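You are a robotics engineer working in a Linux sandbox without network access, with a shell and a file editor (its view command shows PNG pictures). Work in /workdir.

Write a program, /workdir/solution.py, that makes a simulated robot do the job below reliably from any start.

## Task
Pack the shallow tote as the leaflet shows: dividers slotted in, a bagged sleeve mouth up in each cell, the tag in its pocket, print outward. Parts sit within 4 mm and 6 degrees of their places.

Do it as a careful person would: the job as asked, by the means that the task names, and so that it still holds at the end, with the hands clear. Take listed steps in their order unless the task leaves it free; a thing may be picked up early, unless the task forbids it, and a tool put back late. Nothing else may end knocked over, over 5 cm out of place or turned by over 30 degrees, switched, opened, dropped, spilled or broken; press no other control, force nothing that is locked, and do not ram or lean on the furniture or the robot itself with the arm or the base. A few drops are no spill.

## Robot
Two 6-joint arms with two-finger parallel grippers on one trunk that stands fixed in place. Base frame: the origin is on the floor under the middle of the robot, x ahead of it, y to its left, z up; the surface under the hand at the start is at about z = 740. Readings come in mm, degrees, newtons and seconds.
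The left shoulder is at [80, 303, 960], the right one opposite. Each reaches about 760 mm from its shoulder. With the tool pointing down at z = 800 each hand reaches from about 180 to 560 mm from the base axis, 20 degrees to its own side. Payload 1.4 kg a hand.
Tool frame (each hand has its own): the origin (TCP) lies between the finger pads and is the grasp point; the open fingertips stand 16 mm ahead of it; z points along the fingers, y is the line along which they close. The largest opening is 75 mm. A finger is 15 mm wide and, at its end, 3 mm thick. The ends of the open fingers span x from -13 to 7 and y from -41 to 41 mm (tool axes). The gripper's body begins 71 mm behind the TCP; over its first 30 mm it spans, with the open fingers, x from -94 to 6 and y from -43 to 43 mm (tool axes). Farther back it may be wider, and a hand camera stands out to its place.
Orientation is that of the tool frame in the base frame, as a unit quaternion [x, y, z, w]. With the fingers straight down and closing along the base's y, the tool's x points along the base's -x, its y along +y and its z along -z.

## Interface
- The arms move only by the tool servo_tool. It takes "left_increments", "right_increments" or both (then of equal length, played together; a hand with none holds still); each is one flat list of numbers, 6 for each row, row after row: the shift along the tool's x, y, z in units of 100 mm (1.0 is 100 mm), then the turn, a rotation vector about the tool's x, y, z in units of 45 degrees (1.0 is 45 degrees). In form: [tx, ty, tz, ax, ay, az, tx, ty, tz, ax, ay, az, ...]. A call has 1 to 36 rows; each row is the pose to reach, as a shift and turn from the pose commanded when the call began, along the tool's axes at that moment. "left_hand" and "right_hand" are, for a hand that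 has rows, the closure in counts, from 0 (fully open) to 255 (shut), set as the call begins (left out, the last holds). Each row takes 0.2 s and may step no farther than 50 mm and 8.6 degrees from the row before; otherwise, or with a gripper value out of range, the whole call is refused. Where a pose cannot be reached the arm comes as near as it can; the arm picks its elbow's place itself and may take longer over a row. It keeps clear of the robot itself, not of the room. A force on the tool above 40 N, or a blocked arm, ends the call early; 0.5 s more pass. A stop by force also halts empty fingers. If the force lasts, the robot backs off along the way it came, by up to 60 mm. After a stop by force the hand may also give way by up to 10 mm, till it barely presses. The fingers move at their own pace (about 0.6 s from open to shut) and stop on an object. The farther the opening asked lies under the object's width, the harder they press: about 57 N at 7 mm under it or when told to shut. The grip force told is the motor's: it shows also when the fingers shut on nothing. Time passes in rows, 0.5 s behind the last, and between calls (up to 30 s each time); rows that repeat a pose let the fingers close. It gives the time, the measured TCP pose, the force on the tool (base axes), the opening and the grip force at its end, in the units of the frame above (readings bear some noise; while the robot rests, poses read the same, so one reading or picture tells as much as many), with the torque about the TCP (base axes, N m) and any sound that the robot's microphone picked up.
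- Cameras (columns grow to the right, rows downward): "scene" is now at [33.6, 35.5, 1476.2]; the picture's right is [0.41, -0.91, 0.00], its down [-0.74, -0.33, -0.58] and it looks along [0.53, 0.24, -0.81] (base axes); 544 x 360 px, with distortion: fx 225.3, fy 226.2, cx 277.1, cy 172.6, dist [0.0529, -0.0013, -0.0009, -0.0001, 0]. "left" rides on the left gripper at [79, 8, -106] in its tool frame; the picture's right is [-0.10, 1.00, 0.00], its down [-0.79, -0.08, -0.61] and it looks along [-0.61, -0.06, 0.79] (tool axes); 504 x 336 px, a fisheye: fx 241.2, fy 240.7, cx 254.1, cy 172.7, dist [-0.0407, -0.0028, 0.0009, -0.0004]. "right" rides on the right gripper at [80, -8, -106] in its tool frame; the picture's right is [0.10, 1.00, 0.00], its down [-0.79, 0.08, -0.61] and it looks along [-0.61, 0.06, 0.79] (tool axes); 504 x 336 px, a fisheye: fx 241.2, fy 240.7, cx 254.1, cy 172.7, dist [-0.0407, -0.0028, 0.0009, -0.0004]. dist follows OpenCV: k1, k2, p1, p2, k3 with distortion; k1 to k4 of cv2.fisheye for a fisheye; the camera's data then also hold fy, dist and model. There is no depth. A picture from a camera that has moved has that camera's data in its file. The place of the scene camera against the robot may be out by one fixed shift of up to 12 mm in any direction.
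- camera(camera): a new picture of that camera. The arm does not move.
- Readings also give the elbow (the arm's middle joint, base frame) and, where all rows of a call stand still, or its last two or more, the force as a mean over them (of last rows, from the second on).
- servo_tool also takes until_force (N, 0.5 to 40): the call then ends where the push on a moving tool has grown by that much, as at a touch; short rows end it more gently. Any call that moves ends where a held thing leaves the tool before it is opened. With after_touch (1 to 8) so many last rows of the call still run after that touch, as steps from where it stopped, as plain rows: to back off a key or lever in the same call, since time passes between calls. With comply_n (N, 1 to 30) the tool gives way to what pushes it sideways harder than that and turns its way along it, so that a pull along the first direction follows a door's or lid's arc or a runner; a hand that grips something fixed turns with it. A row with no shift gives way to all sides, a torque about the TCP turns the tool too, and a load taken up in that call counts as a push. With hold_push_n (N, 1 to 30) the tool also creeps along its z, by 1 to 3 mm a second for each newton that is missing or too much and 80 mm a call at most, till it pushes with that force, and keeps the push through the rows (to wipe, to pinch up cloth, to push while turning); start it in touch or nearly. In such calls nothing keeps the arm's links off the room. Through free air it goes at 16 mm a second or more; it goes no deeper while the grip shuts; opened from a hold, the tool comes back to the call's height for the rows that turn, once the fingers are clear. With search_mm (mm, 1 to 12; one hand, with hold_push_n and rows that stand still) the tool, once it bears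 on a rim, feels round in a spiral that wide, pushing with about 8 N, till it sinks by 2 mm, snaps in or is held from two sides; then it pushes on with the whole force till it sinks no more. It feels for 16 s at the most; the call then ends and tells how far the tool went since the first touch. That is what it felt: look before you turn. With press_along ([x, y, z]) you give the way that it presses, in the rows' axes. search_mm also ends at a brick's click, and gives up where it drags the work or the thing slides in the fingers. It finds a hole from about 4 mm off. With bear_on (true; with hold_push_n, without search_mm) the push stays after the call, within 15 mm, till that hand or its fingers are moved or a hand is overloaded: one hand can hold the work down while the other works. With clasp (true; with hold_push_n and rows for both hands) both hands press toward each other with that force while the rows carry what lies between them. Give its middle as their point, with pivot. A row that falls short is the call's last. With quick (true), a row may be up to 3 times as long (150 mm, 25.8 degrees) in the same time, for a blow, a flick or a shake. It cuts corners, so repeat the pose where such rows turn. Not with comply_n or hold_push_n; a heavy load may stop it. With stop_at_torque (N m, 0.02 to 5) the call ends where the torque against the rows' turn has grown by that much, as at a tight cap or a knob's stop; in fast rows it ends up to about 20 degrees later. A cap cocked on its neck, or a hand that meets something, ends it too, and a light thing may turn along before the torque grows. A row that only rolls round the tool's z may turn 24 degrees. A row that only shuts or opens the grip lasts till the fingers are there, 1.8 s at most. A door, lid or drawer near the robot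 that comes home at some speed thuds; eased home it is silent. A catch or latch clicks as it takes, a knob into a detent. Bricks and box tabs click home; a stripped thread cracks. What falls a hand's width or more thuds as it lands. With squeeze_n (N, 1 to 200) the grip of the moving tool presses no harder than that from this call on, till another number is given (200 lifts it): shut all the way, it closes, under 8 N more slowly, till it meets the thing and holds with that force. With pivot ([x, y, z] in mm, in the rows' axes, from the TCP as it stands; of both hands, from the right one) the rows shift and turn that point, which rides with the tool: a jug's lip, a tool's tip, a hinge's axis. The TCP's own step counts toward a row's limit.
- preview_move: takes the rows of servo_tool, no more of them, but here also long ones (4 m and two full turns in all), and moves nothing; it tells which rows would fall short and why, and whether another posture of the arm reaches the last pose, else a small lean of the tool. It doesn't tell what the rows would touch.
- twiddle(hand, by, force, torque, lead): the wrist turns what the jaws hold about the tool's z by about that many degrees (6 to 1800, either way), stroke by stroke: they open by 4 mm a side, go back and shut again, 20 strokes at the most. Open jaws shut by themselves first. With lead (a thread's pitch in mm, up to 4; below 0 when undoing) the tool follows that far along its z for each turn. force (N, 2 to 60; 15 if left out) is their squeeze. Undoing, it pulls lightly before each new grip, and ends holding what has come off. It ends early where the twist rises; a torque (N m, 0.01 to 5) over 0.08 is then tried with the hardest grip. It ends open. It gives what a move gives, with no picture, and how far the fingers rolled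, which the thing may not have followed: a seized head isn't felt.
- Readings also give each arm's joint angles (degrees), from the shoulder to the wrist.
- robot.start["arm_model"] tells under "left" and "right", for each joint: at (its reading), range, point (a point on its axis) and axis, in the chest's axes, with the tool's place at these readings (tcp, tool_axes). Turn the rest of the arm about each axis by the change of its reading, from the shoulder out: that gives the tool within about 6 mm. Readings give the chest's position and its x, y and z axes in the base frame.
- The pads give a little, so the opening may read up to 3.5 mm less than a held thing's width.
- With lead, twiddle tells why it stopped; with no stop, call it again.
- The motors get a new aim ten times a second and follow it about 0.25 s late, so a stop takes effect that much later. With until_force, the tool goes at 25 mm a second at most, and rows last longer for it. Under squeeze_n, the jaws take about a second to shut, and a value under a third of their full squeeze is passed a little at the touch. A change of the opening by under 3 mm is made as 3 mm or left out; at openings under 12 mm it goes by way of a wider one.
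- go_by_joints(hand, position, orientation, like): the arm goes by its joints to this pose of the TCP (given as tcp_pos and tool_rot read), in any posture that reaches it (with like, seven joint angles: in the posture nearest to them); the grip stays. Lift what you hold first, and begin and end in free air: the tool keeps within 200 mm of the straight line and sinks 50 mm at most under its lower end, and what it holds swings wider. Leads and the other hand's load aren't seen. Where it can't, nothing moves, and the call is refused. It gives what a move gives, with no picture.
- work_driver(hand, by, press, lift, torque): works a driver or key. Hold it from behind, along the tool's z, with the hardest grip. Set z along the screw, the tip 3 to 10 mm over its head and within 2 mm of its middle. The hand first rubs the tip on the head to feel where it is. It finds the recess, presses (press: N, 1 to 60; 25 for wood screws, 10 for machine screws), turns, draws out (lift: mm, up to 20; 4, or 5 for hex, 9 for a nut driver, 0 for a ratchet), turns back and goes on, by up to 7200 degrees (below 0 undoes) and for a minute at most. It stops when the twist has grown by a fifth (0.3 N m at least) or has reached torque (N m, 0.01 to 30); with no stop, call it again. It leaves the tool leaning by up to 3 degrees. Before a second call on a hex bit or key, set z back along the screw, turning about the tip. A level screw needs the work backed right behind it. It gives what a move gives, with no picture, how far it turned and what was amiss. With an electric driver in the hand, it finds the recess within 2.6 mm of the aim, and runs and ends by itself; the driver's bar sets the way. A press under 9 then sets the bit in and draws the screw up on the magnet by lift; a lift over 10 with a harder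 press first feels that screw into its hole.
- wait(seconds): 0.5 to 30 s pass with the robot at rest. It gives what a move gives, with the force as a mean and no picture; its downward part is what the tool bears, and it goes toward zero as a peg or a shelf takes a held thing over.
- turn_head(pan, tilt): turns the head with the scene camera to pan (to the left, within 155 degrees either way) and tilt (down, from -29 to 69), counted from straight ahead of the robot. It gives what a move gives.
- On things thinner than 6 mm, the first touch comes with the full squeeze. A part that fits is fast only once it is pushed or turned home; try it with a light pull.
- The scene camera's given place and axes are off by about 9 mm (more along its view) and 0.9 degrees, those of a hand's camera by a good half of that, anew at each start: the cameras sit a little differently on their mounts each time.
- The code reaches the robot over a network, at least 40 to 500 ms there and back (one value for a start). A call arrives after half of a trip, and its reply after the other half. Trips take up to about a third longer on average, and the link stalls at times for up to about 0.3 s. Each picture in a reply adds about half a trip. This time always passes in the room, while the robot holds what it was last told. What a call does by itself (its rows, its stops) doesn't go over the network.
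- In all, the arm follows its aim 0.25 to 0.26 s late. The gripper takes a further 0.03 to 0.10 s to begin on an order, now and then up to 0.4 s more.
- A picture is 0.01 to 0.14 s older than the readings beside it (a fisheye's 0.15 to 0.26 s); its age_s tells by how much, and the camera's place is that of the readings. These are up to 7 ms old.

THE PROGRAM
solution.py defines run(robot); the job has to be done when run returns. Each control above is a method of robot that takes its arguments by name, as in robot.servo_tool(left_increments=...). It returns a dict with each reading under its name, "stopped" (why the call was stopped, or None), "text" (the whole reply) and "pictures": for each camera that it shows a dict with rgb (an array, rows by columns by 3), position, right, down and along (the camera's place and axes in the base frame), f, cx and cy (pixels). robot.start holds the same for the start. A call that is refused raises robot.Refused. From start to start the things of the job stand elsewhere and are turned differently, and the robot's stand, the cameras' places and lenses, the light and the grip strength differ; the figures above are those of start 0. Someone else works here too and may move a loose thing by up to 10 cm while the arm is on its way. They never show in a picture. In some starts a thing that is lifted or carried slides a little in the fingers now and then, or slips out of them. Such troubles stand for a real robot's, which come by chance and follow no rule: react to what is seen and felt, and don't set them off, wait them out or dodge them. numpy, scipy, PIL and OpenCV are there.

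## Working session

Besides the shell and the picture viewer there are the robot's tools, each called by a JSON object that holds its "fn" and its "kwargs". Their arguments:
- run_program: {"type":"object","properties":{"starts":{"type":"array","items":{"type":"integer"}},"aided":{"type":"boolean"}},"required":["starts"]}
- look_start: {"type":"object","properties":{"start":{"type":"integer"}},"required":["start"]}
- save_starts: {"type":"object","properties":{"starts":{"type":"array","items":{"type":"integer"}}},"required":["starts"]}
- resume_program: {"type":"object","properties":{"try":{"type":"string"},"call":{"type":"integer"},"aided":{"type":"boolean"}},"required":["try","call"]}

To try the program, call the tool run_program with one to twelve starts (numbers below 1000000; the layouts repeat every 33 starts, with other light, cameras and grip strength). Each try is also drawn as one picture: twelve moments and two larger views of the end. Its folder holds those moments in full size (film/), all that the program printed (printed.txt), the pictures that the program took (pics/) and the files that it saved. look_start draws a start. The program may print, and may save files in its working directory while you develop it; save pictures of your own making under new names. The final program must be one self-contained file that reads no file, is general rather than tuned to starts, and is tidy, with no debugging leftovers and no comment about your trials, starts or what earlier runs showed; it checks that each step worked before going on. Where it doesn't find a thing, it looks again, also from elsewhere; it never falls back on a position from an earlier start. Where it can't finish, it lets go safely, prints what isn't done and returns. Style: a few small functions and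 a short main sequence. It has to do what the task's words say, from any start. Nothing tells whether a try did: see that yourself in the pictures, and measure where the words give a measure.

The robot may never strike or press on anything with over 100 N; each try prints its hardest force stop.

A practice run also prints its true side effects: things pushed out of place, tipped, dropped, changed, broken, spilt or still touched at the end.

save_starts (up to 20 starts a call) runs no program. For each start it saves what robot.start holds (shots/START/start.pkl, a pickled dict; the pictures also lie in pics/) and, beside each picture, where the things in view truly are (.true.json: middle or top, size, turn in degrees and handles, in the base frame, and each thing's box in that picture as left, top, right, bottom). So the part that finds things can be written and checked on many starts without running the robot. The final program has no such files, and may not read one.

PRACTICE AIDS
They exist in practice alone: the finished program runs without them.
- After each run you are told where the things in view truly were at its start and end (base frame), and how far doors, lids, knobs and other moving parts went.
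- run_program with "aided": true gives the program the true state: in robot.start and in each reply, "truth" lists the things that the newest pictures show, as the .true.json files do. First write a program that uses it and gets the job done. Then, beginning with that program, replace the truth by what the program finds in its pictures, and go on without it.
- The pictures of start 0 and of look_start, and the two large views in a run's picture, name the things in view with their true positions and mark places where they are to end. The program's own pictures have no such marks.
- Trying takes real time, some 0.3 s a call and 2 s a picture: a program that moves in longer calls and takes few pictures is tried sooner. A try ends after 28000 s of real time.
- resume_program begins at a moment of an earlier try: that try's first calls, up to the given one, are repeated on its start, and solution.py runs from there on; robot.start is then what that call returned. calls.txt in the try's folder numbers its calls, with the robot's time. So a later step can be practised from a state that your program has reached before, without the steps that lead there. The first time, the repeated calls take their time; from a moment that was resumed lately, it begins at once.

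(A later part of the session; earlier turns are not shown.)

{"fn": "run_program", "kwargs": {"starts": [136,141,142,143,144,145,146,147,148,149,150,151], "aided": true}}

```text
start 136: the program ran to its end; ended at 907 s after 432 calls; force stops 0; side effects: none; picture: runs/043_start136/film.png
truly, at the start (base frame, mm): shallow blue tote middle [408.0, 139.0, 770.0], turned -93.0 degrees; long divider middle [378.0, -92.0, 768.0], turned 14.0 degrees; cross divider middle [437.0, -127.0, 768.0], turned 14.0 degrees; cross divider middle [449.0, -173.0, 768.0], turned 14.0 degrees; cross divider middle [460.0, -220.0, 768.0], turned 14.0 degrees; green tote tag middle [291.0, -223.0, 783.0], turned -76.0 degrees; small bagged sleeve middle [250.0, 561.0, 755.0], turned -89.0 degrees; small bagged sleeve middle [455.0, 579.0, 755.0], turned 121.0 degrees; small bagged sleeve middle [373.0, 476.0, 755.0], turned 156.0 degrees; small bagged sleeve middle [251.0, 120.0, 755.0], turned -98.0 degrees; small bagged sleeve middle [552.0, 489.0, 755.0], turned -134.0 degrees; small bagged sleeve middle [297.0, 377.0, 755.0], turned -58.0 degrees; small bagged sleeve middle [464.0, 370.0, 755.0], turned 141.0 degrees; small bagged sleeve middle [551.0, 348.0, 755.0], turned -102.0 degrees; divider stand middle [392.0, -162.0, 753.0], turned -76.0 degrees
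truly, at the end (base frame, mm): shallow blue tote middle [404.0, 135.0, 770.0], turned -65.0 degrees; long divider middle [407.0, 137.0, 764.0], turned -65.0 degrees; cross divider middle [408.0, 137.0, 764.0], turned 25.0 degrees; cross divider middle [379.0, 200.0, 764.0], turned 25.0 degrees; cross divider middle [437.0, 75.0, 764.0], turned 25.0 degrees; green tote tag middle [315.0, 94.0, 785.0], turned -65.0 degrees; small bagged sleeve middle [353.0, 151.0, 759.0], turned 161.0 degrees; small bagged sleeve middle [464.0, 125.0, 759.0], turned 37.0 degrees; small bagged sleeve middle [324.0, 214.0, 759.0], turned 61.0 degrees; small bagged sleeve middle [382.0, 88.0, 759.0], turned -178.0 degrees; small bagged sleeve middle [404.0, 250.0, 759.0], turned 161.0 degrees; small bagged sleeve middle [412.0, 25.0, 759.0], turned -153.0 degrees; small bagged sleeve middle [491.0, 63.0, 759.0], turned 61.0 degrees; small bagged sleeve middle [434.0, 187.0, 759.0], turned -152.0 degrees; yellow grease tin middle [315.0, -695.0, 755.0], turned -100.0 degrees; blue bearing box middle [270.0, -790.0, 751.0], turned -84.0 degrees
t394 wide search
t632 step 11 check_seated the sleeve is not in the middle of its seat
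Setback: the sleeve is not in the middle of its seat.
t716 step 12 take_flat the stand is not where it was
Setback: the stand is not where it was.
t764 step 12 take_flat the stand is not where it was
Setback: the stand is not where it was.
errors 0.7 0.5 0.9 0.9 0.2 0.7 1.7 2.0 2.0 1.9 1.4 1.6 0.5
calls 432 shots 177 clock 906.4 real 1109

start 141: the program ran to its end; ended at 691 s after 343 calls; force stops 0; side effects: none; picture: runs/043_start141/film.png
truly, at the start (base frame, mm): shallow blue tote middle [411.0, -116.0, 770.0], turned -93.0 degrees; long divider middle [413.0, -316.0, 768.0], turned 2.0 degrees; cross divider middle [465.0, -362.0, 768.0], turned 2.0 degrees; cross divider middle [466.0, -410.0, 768.0], turned 2.0 degrees; cross divider middle [468.0, -458.0, 768.0], turned 2.0 degrees; green tote tag middle [302.0, -427.0, 783.0], turned -88.0 degrees; small bagged sleeve middle [446.0, 437.0, 755.0], turned 46.0 degrees; small bagged sleeve middle [232.0, 15.0, 755.0], turned 171.0 degrees; small bagged sleeve middle [275.0, 240.0, 755.0], turned 71.0 degrees; small bagged sleeve middle [366.0, 123.0, 755.0], turned -157.0 degrees; small bagged sleeve middle [357.0, 279.0, 755.0], turned 127.0 degrees; small bagged sleeve middle [469.0, 276.0, 755.0], turned 176.0 degrees; small bagged sleeve middle [540.0, 89.0, 755.0], turned 72.0 degrees; small bagged sleeve middle [258.0, 93.0, 755.0], turned -69.0 degrees; divider stand middle [413.0, -388.0, 753.0], turned -88.0 degrees; tote leaflet middle [728.0, -141.0, 873.0], turned -89.0 degrees
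truly, at the end (base frame, mm): shallow blue tote middle [392.0, -43.0, 770.0], turned -135.0 degrees; long divider middle [394.0, -46.0, 764.0], turned 45.0 degrees; cross divider middle [395.0, -46.0, 764.0], turned -45.0 degrees; cross divider middle [443.0, 3.0, 764.0], turned -45.0 degrees; cross divider middle [345.0, -95.0, 764.0], turned -45.0 degrees; green tote tag middle [321.0, 25.0, 785.0], turned -135.0 degrees; small bagged sleeve middle [451.0, -53.0, 759.0], turned -74.0 degrees; small bagged sleeve middle [290.0, -88.0, 759.0], turned 51.0 degrees; small bagged sleeve middle [339.0, -40.0, 759.0], turned -5.0 degrees; small bagged sleeve middle [353.0, -151.0, 759.0], turned 113.0 degrees; small bagged sleeve middle [435.0, 58.0, 759.0], turned -8.0 degrees; small bagged sleeve middle [402.0, -103.0, 759.0], turned 71.0 degrees; small bagged sleeve middle [499.0, -3.0, 759.0], turned -18.0 degrees; small bagged sleeve middle [386.0, 9.0, 759.0], turned -84.0 degrees; divider stand middle [413.0, -387.0, 753.0], turned -88.0 degrees
errors 0.8 0.2 0.6 1.1 1.1 0.3 1.3 0.3 2.2 2.0 1.2 0.2 2.1
calls 343 shots 134 clock 689.9 real 882

start 142: the program ran to its end; ended at 727 s after 432 calls; force stops 0; side effects: none; picture: runs/043_start142/film.png
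truly, at the start (base frame, mm): shallow blue tote middle [555.0, 49.0, 770.0], turned 95.0 degrees; long divider middle [547.0, -225.0, 768.0], turned -7.0 degrees; cross divider middle [591.0, -279.0, 768.0], turned -7.0 degrees; cross divider middle [585.0, -327.0, 768.0], turned -7.0 degrees; cross divider middle [579.0, -374.0, 768.0], turned -7.0 degrees; green tote tag middle [420.0, -317.0, 783.0], turned -97.0 degrees; small bagged sleeve middle [400.0, 264.0, 755.0], turned 12.0 degrees; small bagged sleeve middle [381.0, 92.0, 755.0], turned -144.0 degrees; small bagged sleeve middle [321.0, 367.0, 755.0], turned -95.0 degrees; small bagged sleeve middle [568.0, 294.0, 755.0], turned 42.0 degrees; small bagged sleeve middle [450.0, 396.0, 755.0], turned 132.0 degrees; small bagged sleeve middle [362.0, 523.0, 755.0], turned -86.0 degrees; small bagged sleeve middle [351.0, 451.0, 755.0], turned -111.0 degrees; small bagged sleeve middle [637.0, 381.0, 755.0], turned 96.0 degrees; divider stand middle [536.0, -296.0, 753.0], turned -97.0 degrees
truly, at the end (base frame, mm): shallow blue tote middle [474.0, 47.0, 770.0], turned 47.0 degrees; long divider middle [471.0, 49.0, 764.0], turned 47.0 degrees; cross divider middle [471.0, 49.0, 764.0], turned -43.0 degrees; cross divider middle [424.0, -2.0, 764.0], turned -43.0 degrees; cross divider middle [518.0, 99.0, 764.0], turned -43.0 degrees; green tote tag middle [546.0, -20.0, 785.0], turned 47.0 degrees; small bagged sleeve middle [432.0, -55.0, 759.0], turned -109.0 degrees; small bagged sleeve middle [413.0, 55.0, 759.0], turned 65.0 degrees; small bagged sleeve middle [525.0, 44.0, 759.0], turned 100.0 degrees; small bagged sleeve middle [366.0, 4.0, 759.0], turned -108.0 degrees; small bagged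 sleeve middle [460.0, 105.0, 759.0], turned -19.0 degrees; small bagged sleeve middle [509.0, 156.0, 759.0], turned 108.0 degrees; small bagged sleeve middle [480.0, -7.0, 759.0], turned 98.0 degrees; small bagged sleeve middle [573.0, 95.0, 759.0], turned -38.0 degrees; yellow grease tin middle [415.0, -795.0, 755.0], turned -100.0 degrees; blue bearing box middle [370.0, -890.0, 751.0], turned -84.0 degrees
t240 wide search
t482 wide search
errors 0.7 0.7 1.3 1.2 1.6 2.0 2.1 0.5 1.8 1.2 2.2 1.6 0.2
calls 432 shots 166 clock 726.8 real 964

start 143: the program ran to its end; ended at 731 s after 365 calls; force stops 0; side effects: none; picture: runs/043_start143/film.png
truly, at the start (base frame, mm): shallow blue tote middle [451.0, 150.0, 770.0], turned -90.0 degrees; long divider middle [450.0, -134.0, 768.0], turned 18.0 degrees; cross divider middle [513.0, -164.0, 768.0], turned 18.0 degrees; cross divider middle [528.0, -210.0, 768.0], turned 18.0 degrees; cross divider middle [543.0, -255.0, 768.0], turned 18.0 degrees; green tote tag middle [375.0, -272.0, 783.0], turned -72.0 degrees; small bagged sleeve middle [646.0, 301.0, 755.0], turned -137.0 degrees; small bagged sleeve middle [476.0, 402.0, 755.0], turned -163.0 degrees; small bagged sleeve middle [632.0, 519.0, 755.0], turned -45.0 degrees; small bagged sleeve middle [281.0, 186.0, 755.0], turned -91.0 degrees; small bagged sleeve middle [369.0, 356.0, 755.0], turned -107.0 degrees; small bagged sleeve middle [323.0, 583.0, 755.0], turned -82.0 degrees; small bagged sleeve middle [608.0, 149.0, 755.0], turned 10.0 degrees; small bagged sleeve middle [495.0, 497.0, 755.0], turned 149.0 degrees; yellow grease tin middle [365.0, -695.0, 755.0], turned -100.0 degrees; divider stand middle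 [471.0, -203.0, 753.0], turned -72.0 degrees
truly, at the end (base frame, mm): shallow blue tote middle [425.0, 88.0, 770.0], turned -76.0 degrees; long divider middle [429.0, 89.0, 764.0], turned 104.0 degrees; cross divider middle [430.0, 89.0, 764.0], turned 14.0 degrees; cross divider middle [414.0, 156.0, 764.0], turned 14.0 degrees; cross divider middle [446.0, 22.0, 764.0], turned 14.0 degrees; green tote tag middle [330.0, 66.0, 785.0], turned -76.0 degrees; small bagged sleeve middle [394.0, 44.0, 759.0], turned 131.0 degrees; small bagged sleeve middle [480.0, 65.0, 759.0], turned 90.0 degrees; small bagged sleeve middle [377.0, 113.0, 759.0], turned -151.0 degrees; small bagged sleeve middle [465.0, 132.0, 759.0], turned -122.0 degrees; small bagged sleeve middle [362.0, 180.0, 759.0], turned 161.0 degrees; small bagged sleeve middle [496.0, 0.0, 759.0], turned 171.0 degrees; small bagged sleeve middle [411.0, -22.0, 759.0], turned -21.0 degrees; small bagged sleeve middle [447.0, 199.0, 759.0], turned 58.0 degrees; yellow grease tin middle [365.0, -695.0, 755.0], turned -100.0 degrees; blue bearing box middle [320.0, -790.0, 751.0], turned -84.0 degrees
errors 0.1 1.1 1.8 0.4 1.6 1.8 1.3 1.7 1.7 1.4 0.7 0.7 1.8
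calls 365 shots 140 clock 730.1 real 892

start 144: the program ran to its end; ended at 786 s after 388 calls; force stops 0; side effects: none; picture: runs/043_start144/film.png
truly, at the start (base frame, mm): shallow blue tote middle [469.0, 78.0, 770.0], turned -168.0 degrees; long divider middle [450.0, -128.0, 768.0], turned -11.0 degrees; cross divider middle [490.0, -185.0, 768.0], turned -11.0 degrees; cross divider middle [481.0, -232.0, 768.0], turned -11.0 degrees; cross divider middle [472.0, -279.0, 768.0], turned -11.0 degrees; green tote tag middle [317.0, -212.0, 783.0], turned -101.0 degrees; small bagged sleeve middle [358.0, 306.0, 755.0], turned 71.0 degrees; small bagged sleeve middle [553.0, 467.0, 755.0], turned -84.0 degrees; small bagged sleeve middle [397.0, 661.0, 755.0], turned -12.0 degrees; small bagged sleeve middle [292.0, 537.0, 755.0], turned -34.0 degrees; small bagged sleeve middle [424.0, 475.0, 755.0], turned 13.0 degrees; small bagged sleeve middle [549.0, 316.0, 755.0], turned 39.0 degrees; small bagged sleeve middle [274.0, 319.0, 755.0], turned 141.0 degrees; small bagged sleeve middle [442.0, 365.0, 755.0], turned 67.0 degrees; divider stand middle [434.0, -199.0, 753.0], turned -101.0 degrees; yellow grease tin middle [365.0, -695.0, 755.0], turned -100.0 degrees
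truly, at the end (base frame, mm): shallow blue tote middle [442.0, 102.0, 770.0], turned -72.0 degrees; long divider middle [446.0, 103.0, 764.0], turned 108.0 degrees; cross divider middle [445.0, 103.0, 764.0], turned -162.0 degrees; cross divider middle [425.0, 169.0, 764.0], turned 18.0 degrees; cross divider middle [467.0, 38.0, 764.0], turned 18.0 degrees; green tote tag middle [349.0, 73.0, 785.0], turned -72.0 degrees; small bagged sleeve middle [392.0, 121.0, 759.0], turned 13.0 degrees; small bagged sleeve middle [456.0, 217.0, 759.0], turned -156.0 degrees; small bagged sleeve middle [476.0, 153.0, 759.0], turned -113.0 degrees; small bagged sleeve middle [371.0, 189.0, 759.0], turned -166.0 degrees; small bagged sleeve middle [518.0, 20.0, 759.0], turned -74.0 degrees; small bagged sleeve middle [498.0, 84.0, 759.0], turned -18.0 degrees; small bagged sleeve middle [413.0, 57.0, 759.0], turned 9.0 degrees; small bagged sleeve middle [434.0, -10.0, 759.0], turned 21.0 degrees; yellow grease tin middle [365.0, -695.0, 755.0], turned -100.0 degrees; blue bearing box middle [320.0, -790.0, 751.0], turned -84.0 degrees
t416 step 8 set_in_cell what the left hand held has slipped out
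Setback: what the left hand held has slipped out.
t440 inspect 3 views: up 0.42 inv 0.55 lying 0.28 (rev 0.26) -> (array([405, 482, 755]), 180) truth [420.0, 474.0, 755.0] 180
t592 inspect 3 views: up 0.22 inv 0.20 lying 0.40 (rev 0.36) -> (array([417, 488, 764]), 90) truth [432.0, 480.0, 764.0] 90
t635 inspect 3 views: up 0.48 inv 0.33 lying 0.26 (rev 0.21) -> (array([411, 500, 755]), 0) truth [428.0, 494.0, 755.0] 0
errors 0.3 0.8 0.5 0.4 1.1 3.5 0.8 3.0 0.7 1.5 1.2 1.7 1.4
calls 388 shots 154 clock 785.2 real 969

start 145: the program ran to its end; ended at 838 s after 391 calls; force stops 0; side effects: none; picture: runs/043_start145/film.png
truly, at the start (base frame, mm): shallow blue tote middle [513.0, -11.0, 770.0], turned 65.0 degrees; long divider middle [467.0, -247.0, 768.0], turned -1.0 degrees; cross divider middle [516.0, -296.0, 768.0], turned -1.0 degrees; cross divider middle [516.0, -344.0, 768.0], turned -1.0 degrees; cross divider middle [515.0, -392.0, 768.0], turned -1.0 degrees; green tote tag middle [350.0, -353.0, 783.0], turned -91.0 degrees; small bagged sleeve middle [396.0, 259.0, 755.0], turned 1.0 degrees; small bagged sleeve middle [433.0, 373.0, 755.0], turned 151.0 degrees; small bagged sleeve middle [310.0, 193.0, 755.0], turned -101.0 degrees; small bagged sleeve middle [323.0, 307.0, 755.0], turned -163.0 degrees; small bagged sleeve middle [658.0, 264.0, 755.0], turned 100.0 degrees; small bagged sleeve middle [479.0, 243.0, 755.0], turned -77.0 degrees; small bagged sleeve middle [572.0, 216.0, 755.0], turned 0.0 degrees; small bagged sleeve middle [633.0, 367.0, 755.0], turned 64.0 degrees; divider stand middle [463.0, -319.0, 753.0], turned -91.0 degrees
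truly, at the end (base frame, mm): shallow blue tote middle [462.0, -2.0, 770.0], turned 54.0 degrees; long divider middle [459.0, 0.0, 764.0], turned 54.0 degrees; cross divider middle [459.0, 0.0, 764.0], turned -36.0 degrees; cross divider middle [418.0, -55.0, 764.0], turned -36.0 degrees; cross divider middle [500.0, 56.0, 764.0], turned -36.0 degrees; green tote tag middle [542.0, -60.0, 785.0], turned 54.0 degrees; small bagged sleeve middle [484.0, 110.0, 759.0], turned -124.0 degrees; small bagged sleeve middle [441.0, 55.0, 759.0], turned 11.0 degrees; small bagged sleeve middle [432.0, -109.0, 759.0], turned 179.0 degrees; small bagged sleeve middle [475.0, -55.0, 759.0], turned -108.0 degrees; small bagged sleeve middle [515.0, 2.0, 759.0], turned -10.0 degrees; small bagged sleeve middle [402.0, 0.0, 759.0], turned 158.0 degrees; small bagged sleeve middle [360.0, -57.0, 759.0], turned -125.0 degrees; small bagged sleeve middle [555.0, 58.0, 759.0], turned -61.0 degrees
errors 0.4 0.4 0.5 0.7 1.8 1.5 2.1 0.7 1.9 1.4 0.1 1.0 0.6
calls 391 shots 151 clock 836.6 real 1028

start 146: the program ran to its end; ended at 700 s after 369 calls; force stops 0; side effects: none; picture: runs/043_start146/film.png
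truly, at the start (base frame, mm): shallow blue tote middle [535.0, -30.0, 770.0], turned 88.0 degrees; long divider middle [487.0, -279.0, 768.0], turned 21.0 degrees; cross divider middle [551.0, -306.0, 768.0], turned 21.0 degrees; cross divider middle [568.0, -351.0, 768.0], turned 21.0 degrees; cross divider middle [585.0, -396.0, 768.0], turned 21.0 degrees; green tote tag middle [418.0, -420.0, 783.0], turned -69.0 degrees; small bagged sleeve middle [366.0, 129.0, 755.0], turned 83.0 degrees; small bagged sleeve middle [440.0, 281.0, 755.0], turned 17.0 degrees; small bagged sleeve middle [634.0, 306.0, 755.0], turned 41.0 degrees; small bagged sleeve middle [353.0, -47.0, 755.0], turned -73.0 degrees; small bagged sleeve middle [685.0, 395.0, 755.0], turned -109.0 degrees; small bagged sleeve middle [526.0, 302.0, 755.0], turned -123.0 degrees; small bagged sleeve middle [399.0, 461.0, 755.0], turned -143.0 degrees; small bagged sleeve middle [449.0, 190.0, 755.0], turned 115.0 degrees; divider stand middle [511.0, -347.0, 753.0], turned -69.0 degrees
truly, at the end (base frame, mm): shallow blue tote middle [460.0, 114.0, 770.0], turned 22.0 degrees; long divider middle [459.0, 117.0, 764.0], turned 22.0 degrees; cross divider middle [459.0, 117.0, 764.0], turned -69.0 degrees; cross divider middle [394.0, 91.0, 764.0], turned -69.0 degrees; cross divider middle [523.0, 142.0, 764.0], turned -69.0 degrees; green tote tag middle [497.0, 23.0, 785.0], turned 22.0 degrees; small bagged sleeve middle [444.0, 63.0, 759.0], turned 149.0 degrees; small bagged sleeve middle [540.0, 198.0, 759.0], turned 53.0 degrees; small bagged sleeve middle [571.0, 114.0, 759.0], turned 46.0 degrees; small bagged sleeve middle [346.0, 120.0, 759.0], turned -68.0 degrees; small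 bagged sleeve middle [508.0, 90.0, 759.0], turned -116.0 degrees; small bagged sleeve middle [410.0, 147.0, 759.0], turned -42.0 degrees; small bagged sleeve middle [379.0, 39.0, 759.0], turned -152.0 degrees; small bagged sleeve middle [475.0, 173.0, 759.0], turned -105.0 degrees; yellow grease tin middle [415.0, -845.0, 755.0], turned -100.0 degrees
errors 0.9 0.9 1.0 1.6 0.6 1.0 1.6 1.7 1.5 1.0 1.0 1.5 0.2
calls 369 shots 137 clock 699.0 real 872

start 147: the program ran to its end; ended at 665 s after 336 calls; force stops 0; side effects: none; picture: runs/043_start147/film.png
truly, at the start (base frame, mm): shallow blue tote middle [339.0, -46.0, 770.0], turned -79.0 degrees; long divider middle [482.0, -262.0, 768.0], turned 0.0 degrees; cross divider middle [531.0, -311.0, 768.0], turned 0.0 degrees; cross divider middle [531.0, -359.0, 768.0], turned 0.0 degrees; cross divider middle [531.0, -407.0, 768.0], turned 0.0 degrees; green tote tag middle [366.0, -368.0, 783.0], turned -90.0 degrees; small bagged sleeve middle [492.0, 474.0, 755.0], turned 170.0 degrees; small bagged sleeve middle [243.0, 388.0, 755.0], turned -150.0 degrees; small bagged sleeve middle [292.0, 535.0, 755.0], turned 62.0 degrees; small bagged sleeve middle [570.0, 278.0, 755.0], turned 71.0 degrees; small bagged sleeve middle [418.0, 335.0, 755.0], turned 12.0 degrees; small bagged sleeve middle [537.0, 171.0, 755.0], turned -57.0 degrees; small bagged sleeve middle [233.0, 202.0, 755.0], turned 135.0 degrees; small bagged sleeve middle [419.0, 202.0, 755.0], turned -100.0 degrees; divider stand middle [479.0, -334.0, 753.0], turned -90.0 degrees
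truly, at the end (base frame, mm): shallow blue tote middle [338.0, -47.0, 770.0], turned -79.0 degrees; long divider middle [342.0, -46.0, 764.0], turned 101.0 degrees; cross divider middle [342.0, -46.0, 764.0], turned 11.0 degrees; cross divider middle [328.0, 22.0, 764.0], turned 11.0 degrees; cross divider middle [355.0, -114.0, 764.0], turned 11.0 degrees; green tote tag middle [242.0, -66.0, 785.0], turned -79.0 degrees; small bagged sleeve middle [393.0, -72.0, 759.0], turned 62.0 degrees; small bagged sleeve middle [305.0, -90.0, 759.0], turned 87.0 degrees; small bagged sleeve middle [292.0, -22.0, 759.0], turned -61.0 degrees; small bagged sleeve middle [365.0, 66.0, 759.0], turned 9.0 degrees; small bagged sleeve middle [278.0, 48.0, 759.0], turned -51.0 degrees; small bagged sleeve middle [378.0, -2.0, 759.0], turned -105.0 degrees; small bagged sleeve middle [319.0, -158.0, 759.0], turned 59.0 degrees; small bagged sleeve middle [407.0, -140.0, 759.0], turned -148.0 degrees; yellow grease tin middle [315.0, -845.0, 755.0], turned -100.0 degrees
errors 0.2 0.2 0.9 0.1 1.8 2.1 0.9 1.6 0.8 1.2 1.4 1.5 0.5
calls 336 shots 146 clock 664.5 real 862

start 148: the program ran to its end; ended at 599 s after 362 calls; force stops 0; side effects: none; picture: runs/043_start148/film.png
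truly, at the start (base frame, mm): shallow blue tote middle [539.0, -44.0, 770.0], turned -6.0 degrees; long divider middle [456.0, -271.0, 768.0], turned 12.0 degrees; cross divider middle [515.0, -307.0, 768.0], turned 12.0 degrees; cross divider middle [525.0, -354.0, 768.0], turned 12.0 degrees; cross divider middle [535.0, -401.0, 768.0], turned 12.0 degrees; green tote tag middle [365.0, -399.0, 783.0], turned -78.0 degrees; small bagged sleeve middle [459.0, 260.0, 755.0], turned 89.0 degrees; small bagged sleeve middle [402.0, 175.0, 755.0], turned -23.0 degrees; small bagged sleeve middle [340.0, 271.0, 755.0], turned 47.0 degrees; small bagged sleeve middle [380.0, 361.0, 755.0], turned 69.0 degrees; small bagged sleeve middle [665.0, 198.0, 755.0], turned 76.0 degrees; small bagged sleeve middle [381.0, 459.0, 755.0], turned 98.0 degrees; small bagged sleeve middle [493.0, 348.0, 755.0], turned -114.0 degrees; small bagged sleeve middle [629.0, 411.0, 755.0], turned -93.0 degrees; divider stand middle [468.0, -342.0, 753.0], turned -78.0 degrees
truly, at the end (base frame, mm): shallow blue tote middle [442.0, 44.0, 770.0], turned 0.0 degrees; long divider middle [442.0, 48.0, 764.0], turned -1.0 degrees; cross divider middle [443.0, 48.0, 764.0], turned 90.0 degrees; cross divider middle [373.0, 49.0, 764.0], turned 90.0 degrees; cross divider middle [512.0, 47.0, 764.0], turned 90.0 degrees; green tote tag middle [442.0, -55.0, 785.0], turned 0.0 degrees; small bagged sleeve middle [478.0, 93.0, 759.0], turned 88.0 degrees; small bagged sleeve middle [338.0, 93.0, 759.0], turned 67.0 degrees; small bagged sleeve middle [408.0, 3.0, 759.0], turned 61.0 degrees; small bagged sleeve middle [338.0, 4.0, 759.0], turned 72.0 degrees; small bagged sleeve middle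 [475.0, 4.0, 759.0], turned 75.0 degrees; small bagged sleeve middle [546.0, 91.0, 759.0], turned 67.0 degrees; small bagged sleeve middle [407.0, 93.0, 759.0], turned -115.0 degrees; small bagged sleeve middle [544.0, 3.0, 759.0], turned -123.0 degrees; yellow grease tin middle [415.0, -845.0, 755.0], turned -100.0 degrees
t347 wide search
t347 step 8 take_sleeve a sleeve is not where it was
Setback: a sleeve is not where it was.
t368 inspect 3 views: up 0.49 inv 0.34 lying 0.25 (rev 0.22) -> (array([402, 275, 755]), 0) truth [411.0, 276.0, 755.0] 0
errors 0.0 1.0 1.0/1 1.4 0.5 0.7 1.6 1.5 0.5 0.7 1.6 2.1 0.8
calls 362 shots 142 clock 598.4 real 787

start 149: the program ran to its end; ended at 642 s after 356 calls; force stops 0; side effects: none; picture: runs/043_start149/film.png
truly, at the start (base frame, mm): shallow blue tote middle [432.0, 53.0, 770.0], turned -90.0 degrees; long divider middle [433.0, -197.0, 768.0], turned 14.0 degrees; cross divider middle [493.0, -231.0, 768.0], turned 14.0 degrees; cross divider middle [505.0, -277.0, 768.0], turned 14.0 degrees; cross divider middle [517.0, -324.0, 768.0], turned 14.0 degrees; green tote tag middle [348.0, -329.0, 783.0], turned -76.0 degrees; small bagged sleeve middle [485.0, 397.0, 755.0], turned 179.0 degrees; small bagged sleeve middle [394.0, 295.0, 755.0], turned 122.0 degrees; small bagged sleeve middle [294.0, 524.0, 755.0], turned 5.0 degrees; small bagged sleeve middle [257.0, 371.0, 755.0], turned -65.0 degrees; small bagged sleeve middle [282.0, 134.0, 755.0], turned -106.0 degrees; small bagged sleeve middle [597.0, 266.0, 755.0], turned 86.0 degrees; small bagged sleeve middle [615.0, 78.0, 755.0], turned -33.0 degrees; small bagged sleeve middle [386.0, 568.0, 755.0], turned 86.0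 degrees; divider stand middle [448.0, -267.0, 753.0], turned -76.0 degrees; yellow grease tin middle [365.0, -795.0, 755.0], turned -100.0 degrees
truly, at the end (base frame, mm): shallow blue tote middle [432.0, 52.0, 770.0], turned -90.0 degrees; long divider middle [435.0, 52.0, 764.0], turned 90.0 degrees; cross divider middle [435.0, 52.0, 764.0], turned 0.0 degrees; cross divider middle [435.0, 120.0, 764.0], turned 0.0 degrees; cross divider middle [436.0, -17.0, 764.0], turned 0.0 degrees; green tote tag middle [349.0, -330.0, 783.0], turned -75.0 degrees; small bagged sleeve middle [480.0, 155.0, 759.0], turned 72.0 degrees; small bagged sleeve middle [479.0, 18.0, 759.0], turned 47.0 degrees; small bagged sleeve middle [479.0, -50.0, 759.0], turned -117.0 degrees; small bagged sleeve middle [391.0, 155.0, 759.0], turned 144.0 degrees; small bagged sleeve middle [392.0, 87.0, 759.0], turned 147.0 degrees; small bagged sleeve middle [647.0, 303.0, 764.0], turned 173.0 degrees; small bagged sleeve middle [391.0, 18.0, 759.0], turned -139.0 degrees; small bagged sleeve middle [479.0, 87.0, 759.0], turned -65.0 degrees; yellow grease tin middle [365.0, -795.0, 755.0], turned -100.0 degrees; blue bearing box middle [320.0, -890.0, 751.0], turned -84.0 degrees
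t203 step 4 set_in_cell what the left hand held has slipped out
Setback: what the left hand held has slipped out.
t226 inspect 3 views: up 0.26 inv 0.21 lying 0.46 (rev 0.38) -> (array([598, 302, 764]), 90) truth [592.0, 314.0, 764.0] 90
t296 step 6 set_in_cell what the left hand held has slipped out
Setback: what the left hand held has slipped out.
t319 inspect 3 views: up 0.50 inv 0.36 lying 0.25 (rev 0.23) -> (array([392, 296, 755]), 0) truth [388.0, 306.0, 755.0] 0
t502 step 11 take_sleeve the sleeve was not gripped
Setback: the sleeve was not gripped.
t528 inspect 3 views: up 0.09 inv 0.08 lying 0.10 (rev 0.09) -> None truth [644.0, 303.0, 764.0] 90
Setback: no sleeve can be moved to a better place.
t548 inspect 3 views: up 0.09 inv 0.07 lying 0.10 (rev 0.09) -> None truth [644.0, 303.0, 764.0] 90
Setback: no sleeve can be moved to a better place.
t568 inspect 3 views: up 0.09 inv 0.07 lying 0.10 (rev 0.09) -> None truth [644.0, 303.0, 764.0] 90
Setback: no sleeve can be moved to a better place.
t586 inspect 3 views: up 0.24 inv 0.19 lying 0.41 (rev 0.38) -> (array([648, 292, 764]), 90) truth [644.0, 303.0, 764.0] 90
Setback: no sleeve can be moved to a better place.
Setback: no sleeve can be moved to a better place.
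Setback: no sleeve can be moved to a better place.
t599 inspect: no views
t608 wide search
t608 step 11 take_sleeve a sleeve is not where it was
Setback: a sleeve is not where it was.
t629 inspect 3 views: up 0.20 inv 0.18 lying 0.38 (rev 0.35) -> (array([650, 290, 764]), 90) truth [647.0, 303.0, 764.0] 90
Setback: no sleeve can be moved to a better place.
Setback: no sleeve can be moved to a better place.
Setback: no sleeve can be moved to a better place.
Setback: no sleeve can be moved to a better place.
Stopped: there were too many setbacks in one step.
Not in place: sleeve, tag
errors 1.0 1.0 1.4 0.0 1.1 1.6 1.6 2.5 1.1 0.7 0.7 70.0 382.3
calls 356 shots 142 clock 641.1 real 805

start 150: the program ran to its end; ended at 637 s after 368 calls; force stops 0; side effects: none; picture: runs/043_start150/film.png
truly, at the start (base frame, mm): shallow blue tote middle [467.0, -85.0, 770.0], turned -16.0 degrees; long divider middle [474.0, -288.0, 768.0], turned -7.0 degrees; cross divider middle [517.0, -342.0, 768.0], turned -7.0 degrees; cross divider middle [511.0, -390.0, 768.0], turned -7.0 degrees; cross divider middle [504.0, -437.0, 768.0], turned -7.0 degrees; green tote tag middle [346.0, -379.0, 783.0], turned -97.0 degrees; small bagged sleeve middle [534.0, 493.0, 755.0], turned 114.0 degrees; small bagged sleeve middle [397.0, 309.0, 755.0], turned 125.0 degrees; small bagged sleeve middle [291.0, 132.0, 755.0], turned -50.0 degrees; small bagged sleeve middle [469.0, 208.0, 755.0], turned -136.0 degrees; small bagged sleeve middle [532.0, 381.0, 755.0], turned -97.0 degrees; small bagged sleeve middle [378.0, 475.0, 755.0], turned -2.0 degrees; small bagged sleeve middle [628.0, 196.0, 755.0], turned -99.0 degrees; small bagged sleeve middle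 [414.0, 114.0, 755.0], turned 134.0 degrees; divider stand middle [462.0, -359.0, 753.0], turned -97.0 degrees
truly, at the end (base frame, mm): shallow blue tote middle [402.0, 5.0, 770.0], turned -2.0 degrees; long divider middle [402.0, 8.0, 764.0], turned -2.0 degrees; cross divider middle [402.0, 8.0, 764.0], turned 88.0 degrees; cross divider middle [333.0, 11.0, 764.0], turned 88.0 degrees; cross divider middle [471.0, 6.0, 764.0], turned 88.0 degrees; green tote tag middle [398.0, -94.0, 785.0], turned -2.0 degrees; small bagged sleeve middle [300.0, 56.0, 759.0], turned 111.0 degrees; small bagged sleeve middle [298.0, -33.0, 759.0], turned 123.0 degrees; small bagged sleeve middle [435.0, -38.0, 759.0], turned -173.0 degrees; small bagged sleeve middle [436.0, 52.0, 759.0], turned -123.0 degrees; small bagged sleeve middle [369.0, 53.0, 759.0], turned -100.0 degrees; small bagged sleeve middle [507.0, 50.0, 759.0], turned -34.0 degrees; small bagged sleeve middle [504.0, -39.0, 759.0], turned -102.0 degrees; small bagged sleeve middle [366.0, -35.0, 759.0], turned 146.0 degrees; yellow grease tin middle [365.0, -845.0, 755.0], turned -100.0 degrees
errors 1.0 1.0 0.4 0.6 1.1 1.7 2.2 0.6 1.8 0.7 1.3 0.5 1.0
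calls 368 shots 142 clock 637.2 real 823

start 151: the program ran to its end; ended at 618 s after 349 calls; force stops 0; side effects: none; picture: runs/043_start151/film.png
truly, at the start (base frame, mm): shallow blue tote middle [342.0, 149.0, 770.0], turned 94.0 degrees; long divider middle [453.0, -122.0, 768.0], turned -3.0 degrees; cross divider middle [501.0, -173.0, 768.0], turned -3.0 degrees; cross divider middle [498.0, -221.0, 768.0], turned -3.0 degrees; cross divider middle [495.0, -269.0, 768.0], turned -3.0 degrees; green tote tag middle [333.0, -223.0, 783.0], turned -93.0 degrees; small bagged sleeve middle [423.0, 360.0, 755.0], turned 19.0 degrees; small bagged sleeve middle [309.0, 378.0, 755.0], turned -13.0 degrees; small bagged sleeve middle [521.0, 500.0, 755.0], turned 127.0 degrees; small bagged sleeve middle [265.0, 600.0, 755.0], turned 158.0 degrees; small bagged sleeve middle [427.0, 554.0, 755.0], turned -26.0 degrees; small bagged sleeve middle [296.0, 462.0, 755.0], turned -73.0 degrees; small bagged sleeve middle [557.0, 129.0, 755.0], turned -43.0 degrees; small bagged sleeve middle [621.0, 345.0, 755.0], turned -108.0 degrees; divider stand middle [447.0, -194.0, 753.0], turned -93.0 degrees
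truly, at the end (base frame, mm): shallow blue tote middle [364.0, 112.0, 770.0], turned 53.0 degrees; long divider middle [362.0, 114.0, 764.0], turned 53.0 degrees; cross divider middle [362.0, 114.0, 764.0], turned -37.0 degrees; cross divider middle [320.0, 59.0, 764.0], turned -37.0 degrees; cross divider middle [404.0, 169.0, 764.0], turned -37.0 degrees; green tote tag middle [442.0, 53.0, 785.0], turned 53.0 degrees; small bagged sleeve middle [377.0, 61.0, 759.0], turned -122.0 degrees; small bagged sleeve middle [460.0, 170.0, 759.0], turned -171.0 degrees; small bagged sleeve middle [348.0, 169.0, 759.0], turned -44.0 degrees; small bagged sleeve middle [335.0, 5.0, 759.0], turned -28.0 degrees; small bagged sleeve middle [389.0, 223.0, 759.0], turned 178.0 degrees; small bagged sleeve middle [418.0, 114.0, 759.0], turned 101.0 degrees; small bagged sleeve middle [306.0, 113.0, 759.0], turned 176.0 degrees; small bagged sleeve middle [265.0, 57.0, 759.0], turned 111.0 degrees; yellow grease tin middle [315.0, -745.0, 755.0], turned -100.0 degrees; blue bearing box middle [270.0, -840.0, 751.0], turned -84.0 degrees
errors 1.3 1.3 0.8 1.7 2.6 1.6 2.0 1.7 1.3 1.7 1.5 1.3 0.4
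calls 349 shots 141 clock 618.0 real 805
```

```bash
cd /workdir; wc -l src/*; cat runs/043_start149/log.txt | tail -80
```

```text
  163 src/a_geo.py
  237 src/b_models.py
  251 src/c_vision.py
  141 src/d_arm.py
  116 src/e_find.py
  223 src/f_bench.py
  197 src/g_survey.py
  233 src/h_plan.py
  348 src/i_job.py
 1909 total
[299 t524] mv l 20 [357 638 856] miss [-0.3 0 0.4] [-0.2 0.1 -0.2] room 63 w 70.3 
[301 t528] mv l 11 [366 599 856] miss [-0.7 1.2 1] [0 -0.2 0] room 64 w 70.3 
[302 t528] inspect 3 views: up 0.09 inv 0.08 lying 0.10 (rev 0.09) -> None truth [644.0, 303.0, 764.0] 90
[302 t528] == recover step 11
[302 t528] == survey step 11
[303 t533] mv l 11 [135 580 990] miss [1.6 0.7 -2.1] [0 0.1 0] room 48 w 70.3 
[305 t534] f256 s tote ok 174 0.98/0.97 [0.8 6.1 0.1 0 0 -0.4] m0.5 [437.4 41 268.8]
[305 t534] f257 s stand ok 232 0.86/0.78 [0.2 0.2 0.1 0 0 0] m0.2 [442.7 -278 13.7]
[305 t534] == inspect [398 626 755]
[306 t538] mv l 12 [407 586 856] miss [-0.8 -0.9 1] [-0.1 0.1 0.2] room 49 w 70.3 
[308 t544] mv l 20 [359 638 856] miss [0.4 -0.7 0.5] [-0.2 -0.2 -0.2] room 63 w 70.3 
[310 t548] mv l 11 [368 599 856] miss [0.2 1.1 0.4] [0.1 0 0] room 64 w 70.3 
[311 t548] inspect 3 views: up 0.09 inv 0.07 lying 0.10 (rev 0.09) -> None truth [644.0, 303.0, 764.0] 90
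[311 t548] == recover step 11
[311 t548] == survey step 11
[312 t553] mv l 11 [135 580 990] miss [-1 -0.1 -1.7] [0.1 -0.1 0.2] room 48 w 70.3 
[314 t554] f258 s tote ok 173 0.97/0.97 [0.8 6.1 0 0 0 -0.2] m0.5 [437.3 41 268.8]
[314 t554] f259 s stand ok 227 0.84/0.75 [-0.2 0 0.1 0 0 0] m0.2 [442.5 -278 13.8]
[314 t554] == inspect [398 626 755]
[315 t558] mv l 12 [407 586 856] miss [1.7 -0.3 0.7] [-0.1 0.1 0.3] room 49 w 70.3 
[317 t564] mv l 20 [359 638 856] miss [-1 0.8 -0.6] [-0.3 0.1 0.1] room 63 w 70.3 
[319 t568] mv l 11 [368 599 856] miss [-0.4 0 0.7] [0 -0.1 0.1] room 65 w 70.3 
[320 t568] inspect 3 views: up 0.09 inv 0.07 lying 0.10 (rev 0.09) -> None truth [644.0, 303.0, 764.0] 90
[320 t568] == recover step 11
[320 t568] == survey step 11
[321 t573] mv l 11 [135 580 990] miss [-0.4 -0.8 -3.3] [0 0.1 0] room 48 w 70.3 
[323 t574] f260 s tote ok 173 0.97/0.97 [0.8 6.1 0 0 0 -0.2] m0.5 [437.2 41 268.8]
[323 t574] f261 s stand ok 227 0.84/0.75 [0.1 -0.1 0.1 0 0 -0.1] m0.1 [442.6 -278.1 13.7]
[323 t574] == inspect [668 302 755]
[324 t580] mv l 23 [602 330 888] miss [0.4 2.1 2.3] [-0.4 0 -0.2] room 24 w 70.3 
[326 t583] mv l 4 [628 307 856] miss [0.5 0.7 7.1] [0.3 -0.2 0.2] room 11 w 70.3 
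[328 t586] mv l 7 [630 286 856] miss [1.6 1.1 0.9] [0.1 -0.2 -0.2] room 11 w 70.3 
[329 t586] inspect 3 views: up 0.24 inv 0.19 lying 0.41 (rev 0.38) -> (array([648, 292, 764]), 90) truth [644.0, 303.0, 764.0] 90
[329 t586] == recover step 11
[329 t586] == survey step 11
[330 t594] mv l 26 [135 580 990] miss [2.3 -0.1 -2.4] [-0.3 -0.3 0.1] room 10 w 70.3 
[332 t595] f262 s tote ok 173 0.97/0.97 [0.9 6.5 0 0 0 0.1] m0.6 [437.2 41 268.8]
[332 t595] f263 s stand ok 232 0.86/0.77 [0 0 0.1 0 0 0.1] m0.1 [442.6 -278.1 13.7]
[332 t595] == recover step 11
[332 t595] == survey step 11
[334 t597] f264 s tote ok 173 0.97/0.97 [0.8 6.3 0 0 0 0] m0.5 [437.2 41 268.7]
[334 t597] f265 s stand ok 227 0.84/0.76 [-0.1 0.3 0.1 0 0 0] m0.1 [442.5 -277.9 13.7]
[334 t597] == recover step 11
[334 t597] == survey step 11
[336 t599] f266 s tote ok 173 0.97/0.97 [0.7 6 0 0 0 -0.2] m0.5 [437.1 41 268.7]
[336 t599] f267 s stand ok 226 0.83/0.75 [0 0 0.1 0 0 0] m0.1 [442.4 -277.9 13.7]
[336 t599] == inspect [740 319 755]
[336 t599] inspect: no views
[336 t599] == take_sleeve step 11
[337 t600] grip left 70.0 70.3
[338 t608] mv l 31 [734 319 832] miss [11.3 1.2 28.1] [-0.1 -4.2 -0.5] room 11 w 70.3 
[339 t608] f268 l part FAIL W(15) 15 0.09/0.06 [10.5 -7.2 21.8 -0.2 -2.3 -0.5] m0.6 at [739.7 319.2 770] err [93 16 -9] tilt 90/0
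[339 t608] f269 l part FAIL 15 0.09/0.06 [10 -7.1 21.9 -0.1 -2.4 -0.6] m0.6 at [739.7 319.2 770] err [93 16 -9] tilt 90/0
[339 t608] wide 0.11696405343783946 [783.23 313.2]
[339 t608] f270 l part FAIL W(17) 14 0.08/0.04 [1.6 20.1 9.2 0.3 -0.9 1.5] m0.6 at [783.2 313.2 770] err [136 10 -9] tilt 90/0
[339 t608] f271 l part FAIL 17 0.10/0.06 [2.8 -0.1 8.8 0.2 -0.8 -0.1] m0.2 at [783.2 313.2 770] err [136 10 -9] tilt 90/0
[339 t608] !! take_sleeve a sleeve is not where it was
[339 t608] == recover step 11
[339 t608] == survey step 11
[340 t615] mv l 30 [135 580 990] miss [-0.4 -0.3 1.6] [-0.5 0.1 0.3] room 15 w 70.3 
[342 t616] f272 s tote ok 172 0.97/0.96 [0.8 6.3 0 0 0 0] m0.5 [437.1 41 268.7]
[342 t616] f273 s stand ok 230 0.85/0.77 [-0.1 0 0.1 0 0 0] m0.1 [442.3 -277.9 13.7]
[342 t616] == inspect [670 300 755]
[343 t623] mv l 24 [604 328 888] miss [-2.2 -0.7 -4.8] [0.2 0.5 -0.3] room 22 w 70.3 
[345 t626] mv l 5 [629 298 856] miss [2.2 0.8 6.6] [0.2 -0.4 0] room 13 w 70.3 
[347 t629] mv l 4 [630 291 856] miss [0.5 0.2 2.4] [-0.1 0 -0.1] room 13 w 70.3 
[348 t629] inspect 3 views: up 0.20 inv 0.18 lying 0.38 (rev 0.35) -> (array([650, 290, 764]), 90) truth [647.0, 303.0, 764.0] 90
[348 t629] == recover step 11
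[348 t629] == survey step 11
[349 t637] mv l 26 [135 580 990] miss [0.8 1.6 -1] [-0.4 -0.4 0.3] room 13 w 70.3 
[351 t638] f274 s tote ok 173 0.97/0.97 [0.9 6.3 0 0 0 0.1] m0.5 [437.1 41 268.7]
[351 t638] f275 s stand ok 230 0.85/0.77 [0.1 0 0.1 0 0 0.1] m0.1 [442.4 -277.9 13.8]
[351 t638] == recover step 11
[351 t638] == survey step 11
[353 t639] f276 s tote ok 173 0.97/0.97 [0.9 6.2 0 0 0 0.1] m0.5 [437 41 268.7]
[353 t639] f277 s stand ok 228 0.84/0.75 [0 0.1 0 0 0 0] m0.1 [442.3 -277.8 13.7]
[353 t639] == recover step 11
[353 t639] == survey step 11
[355 t641] f278 s tote ok 173 0.97/0.97 [1 6.3 0 0 0 0.2] m0.5 [437 40.9 268.8]
[355 t641] f279 s stand ok 229 0.85/0.77 [0 0 0 0 0 0] m0.1 [442.3 -277.8 13.8]
```

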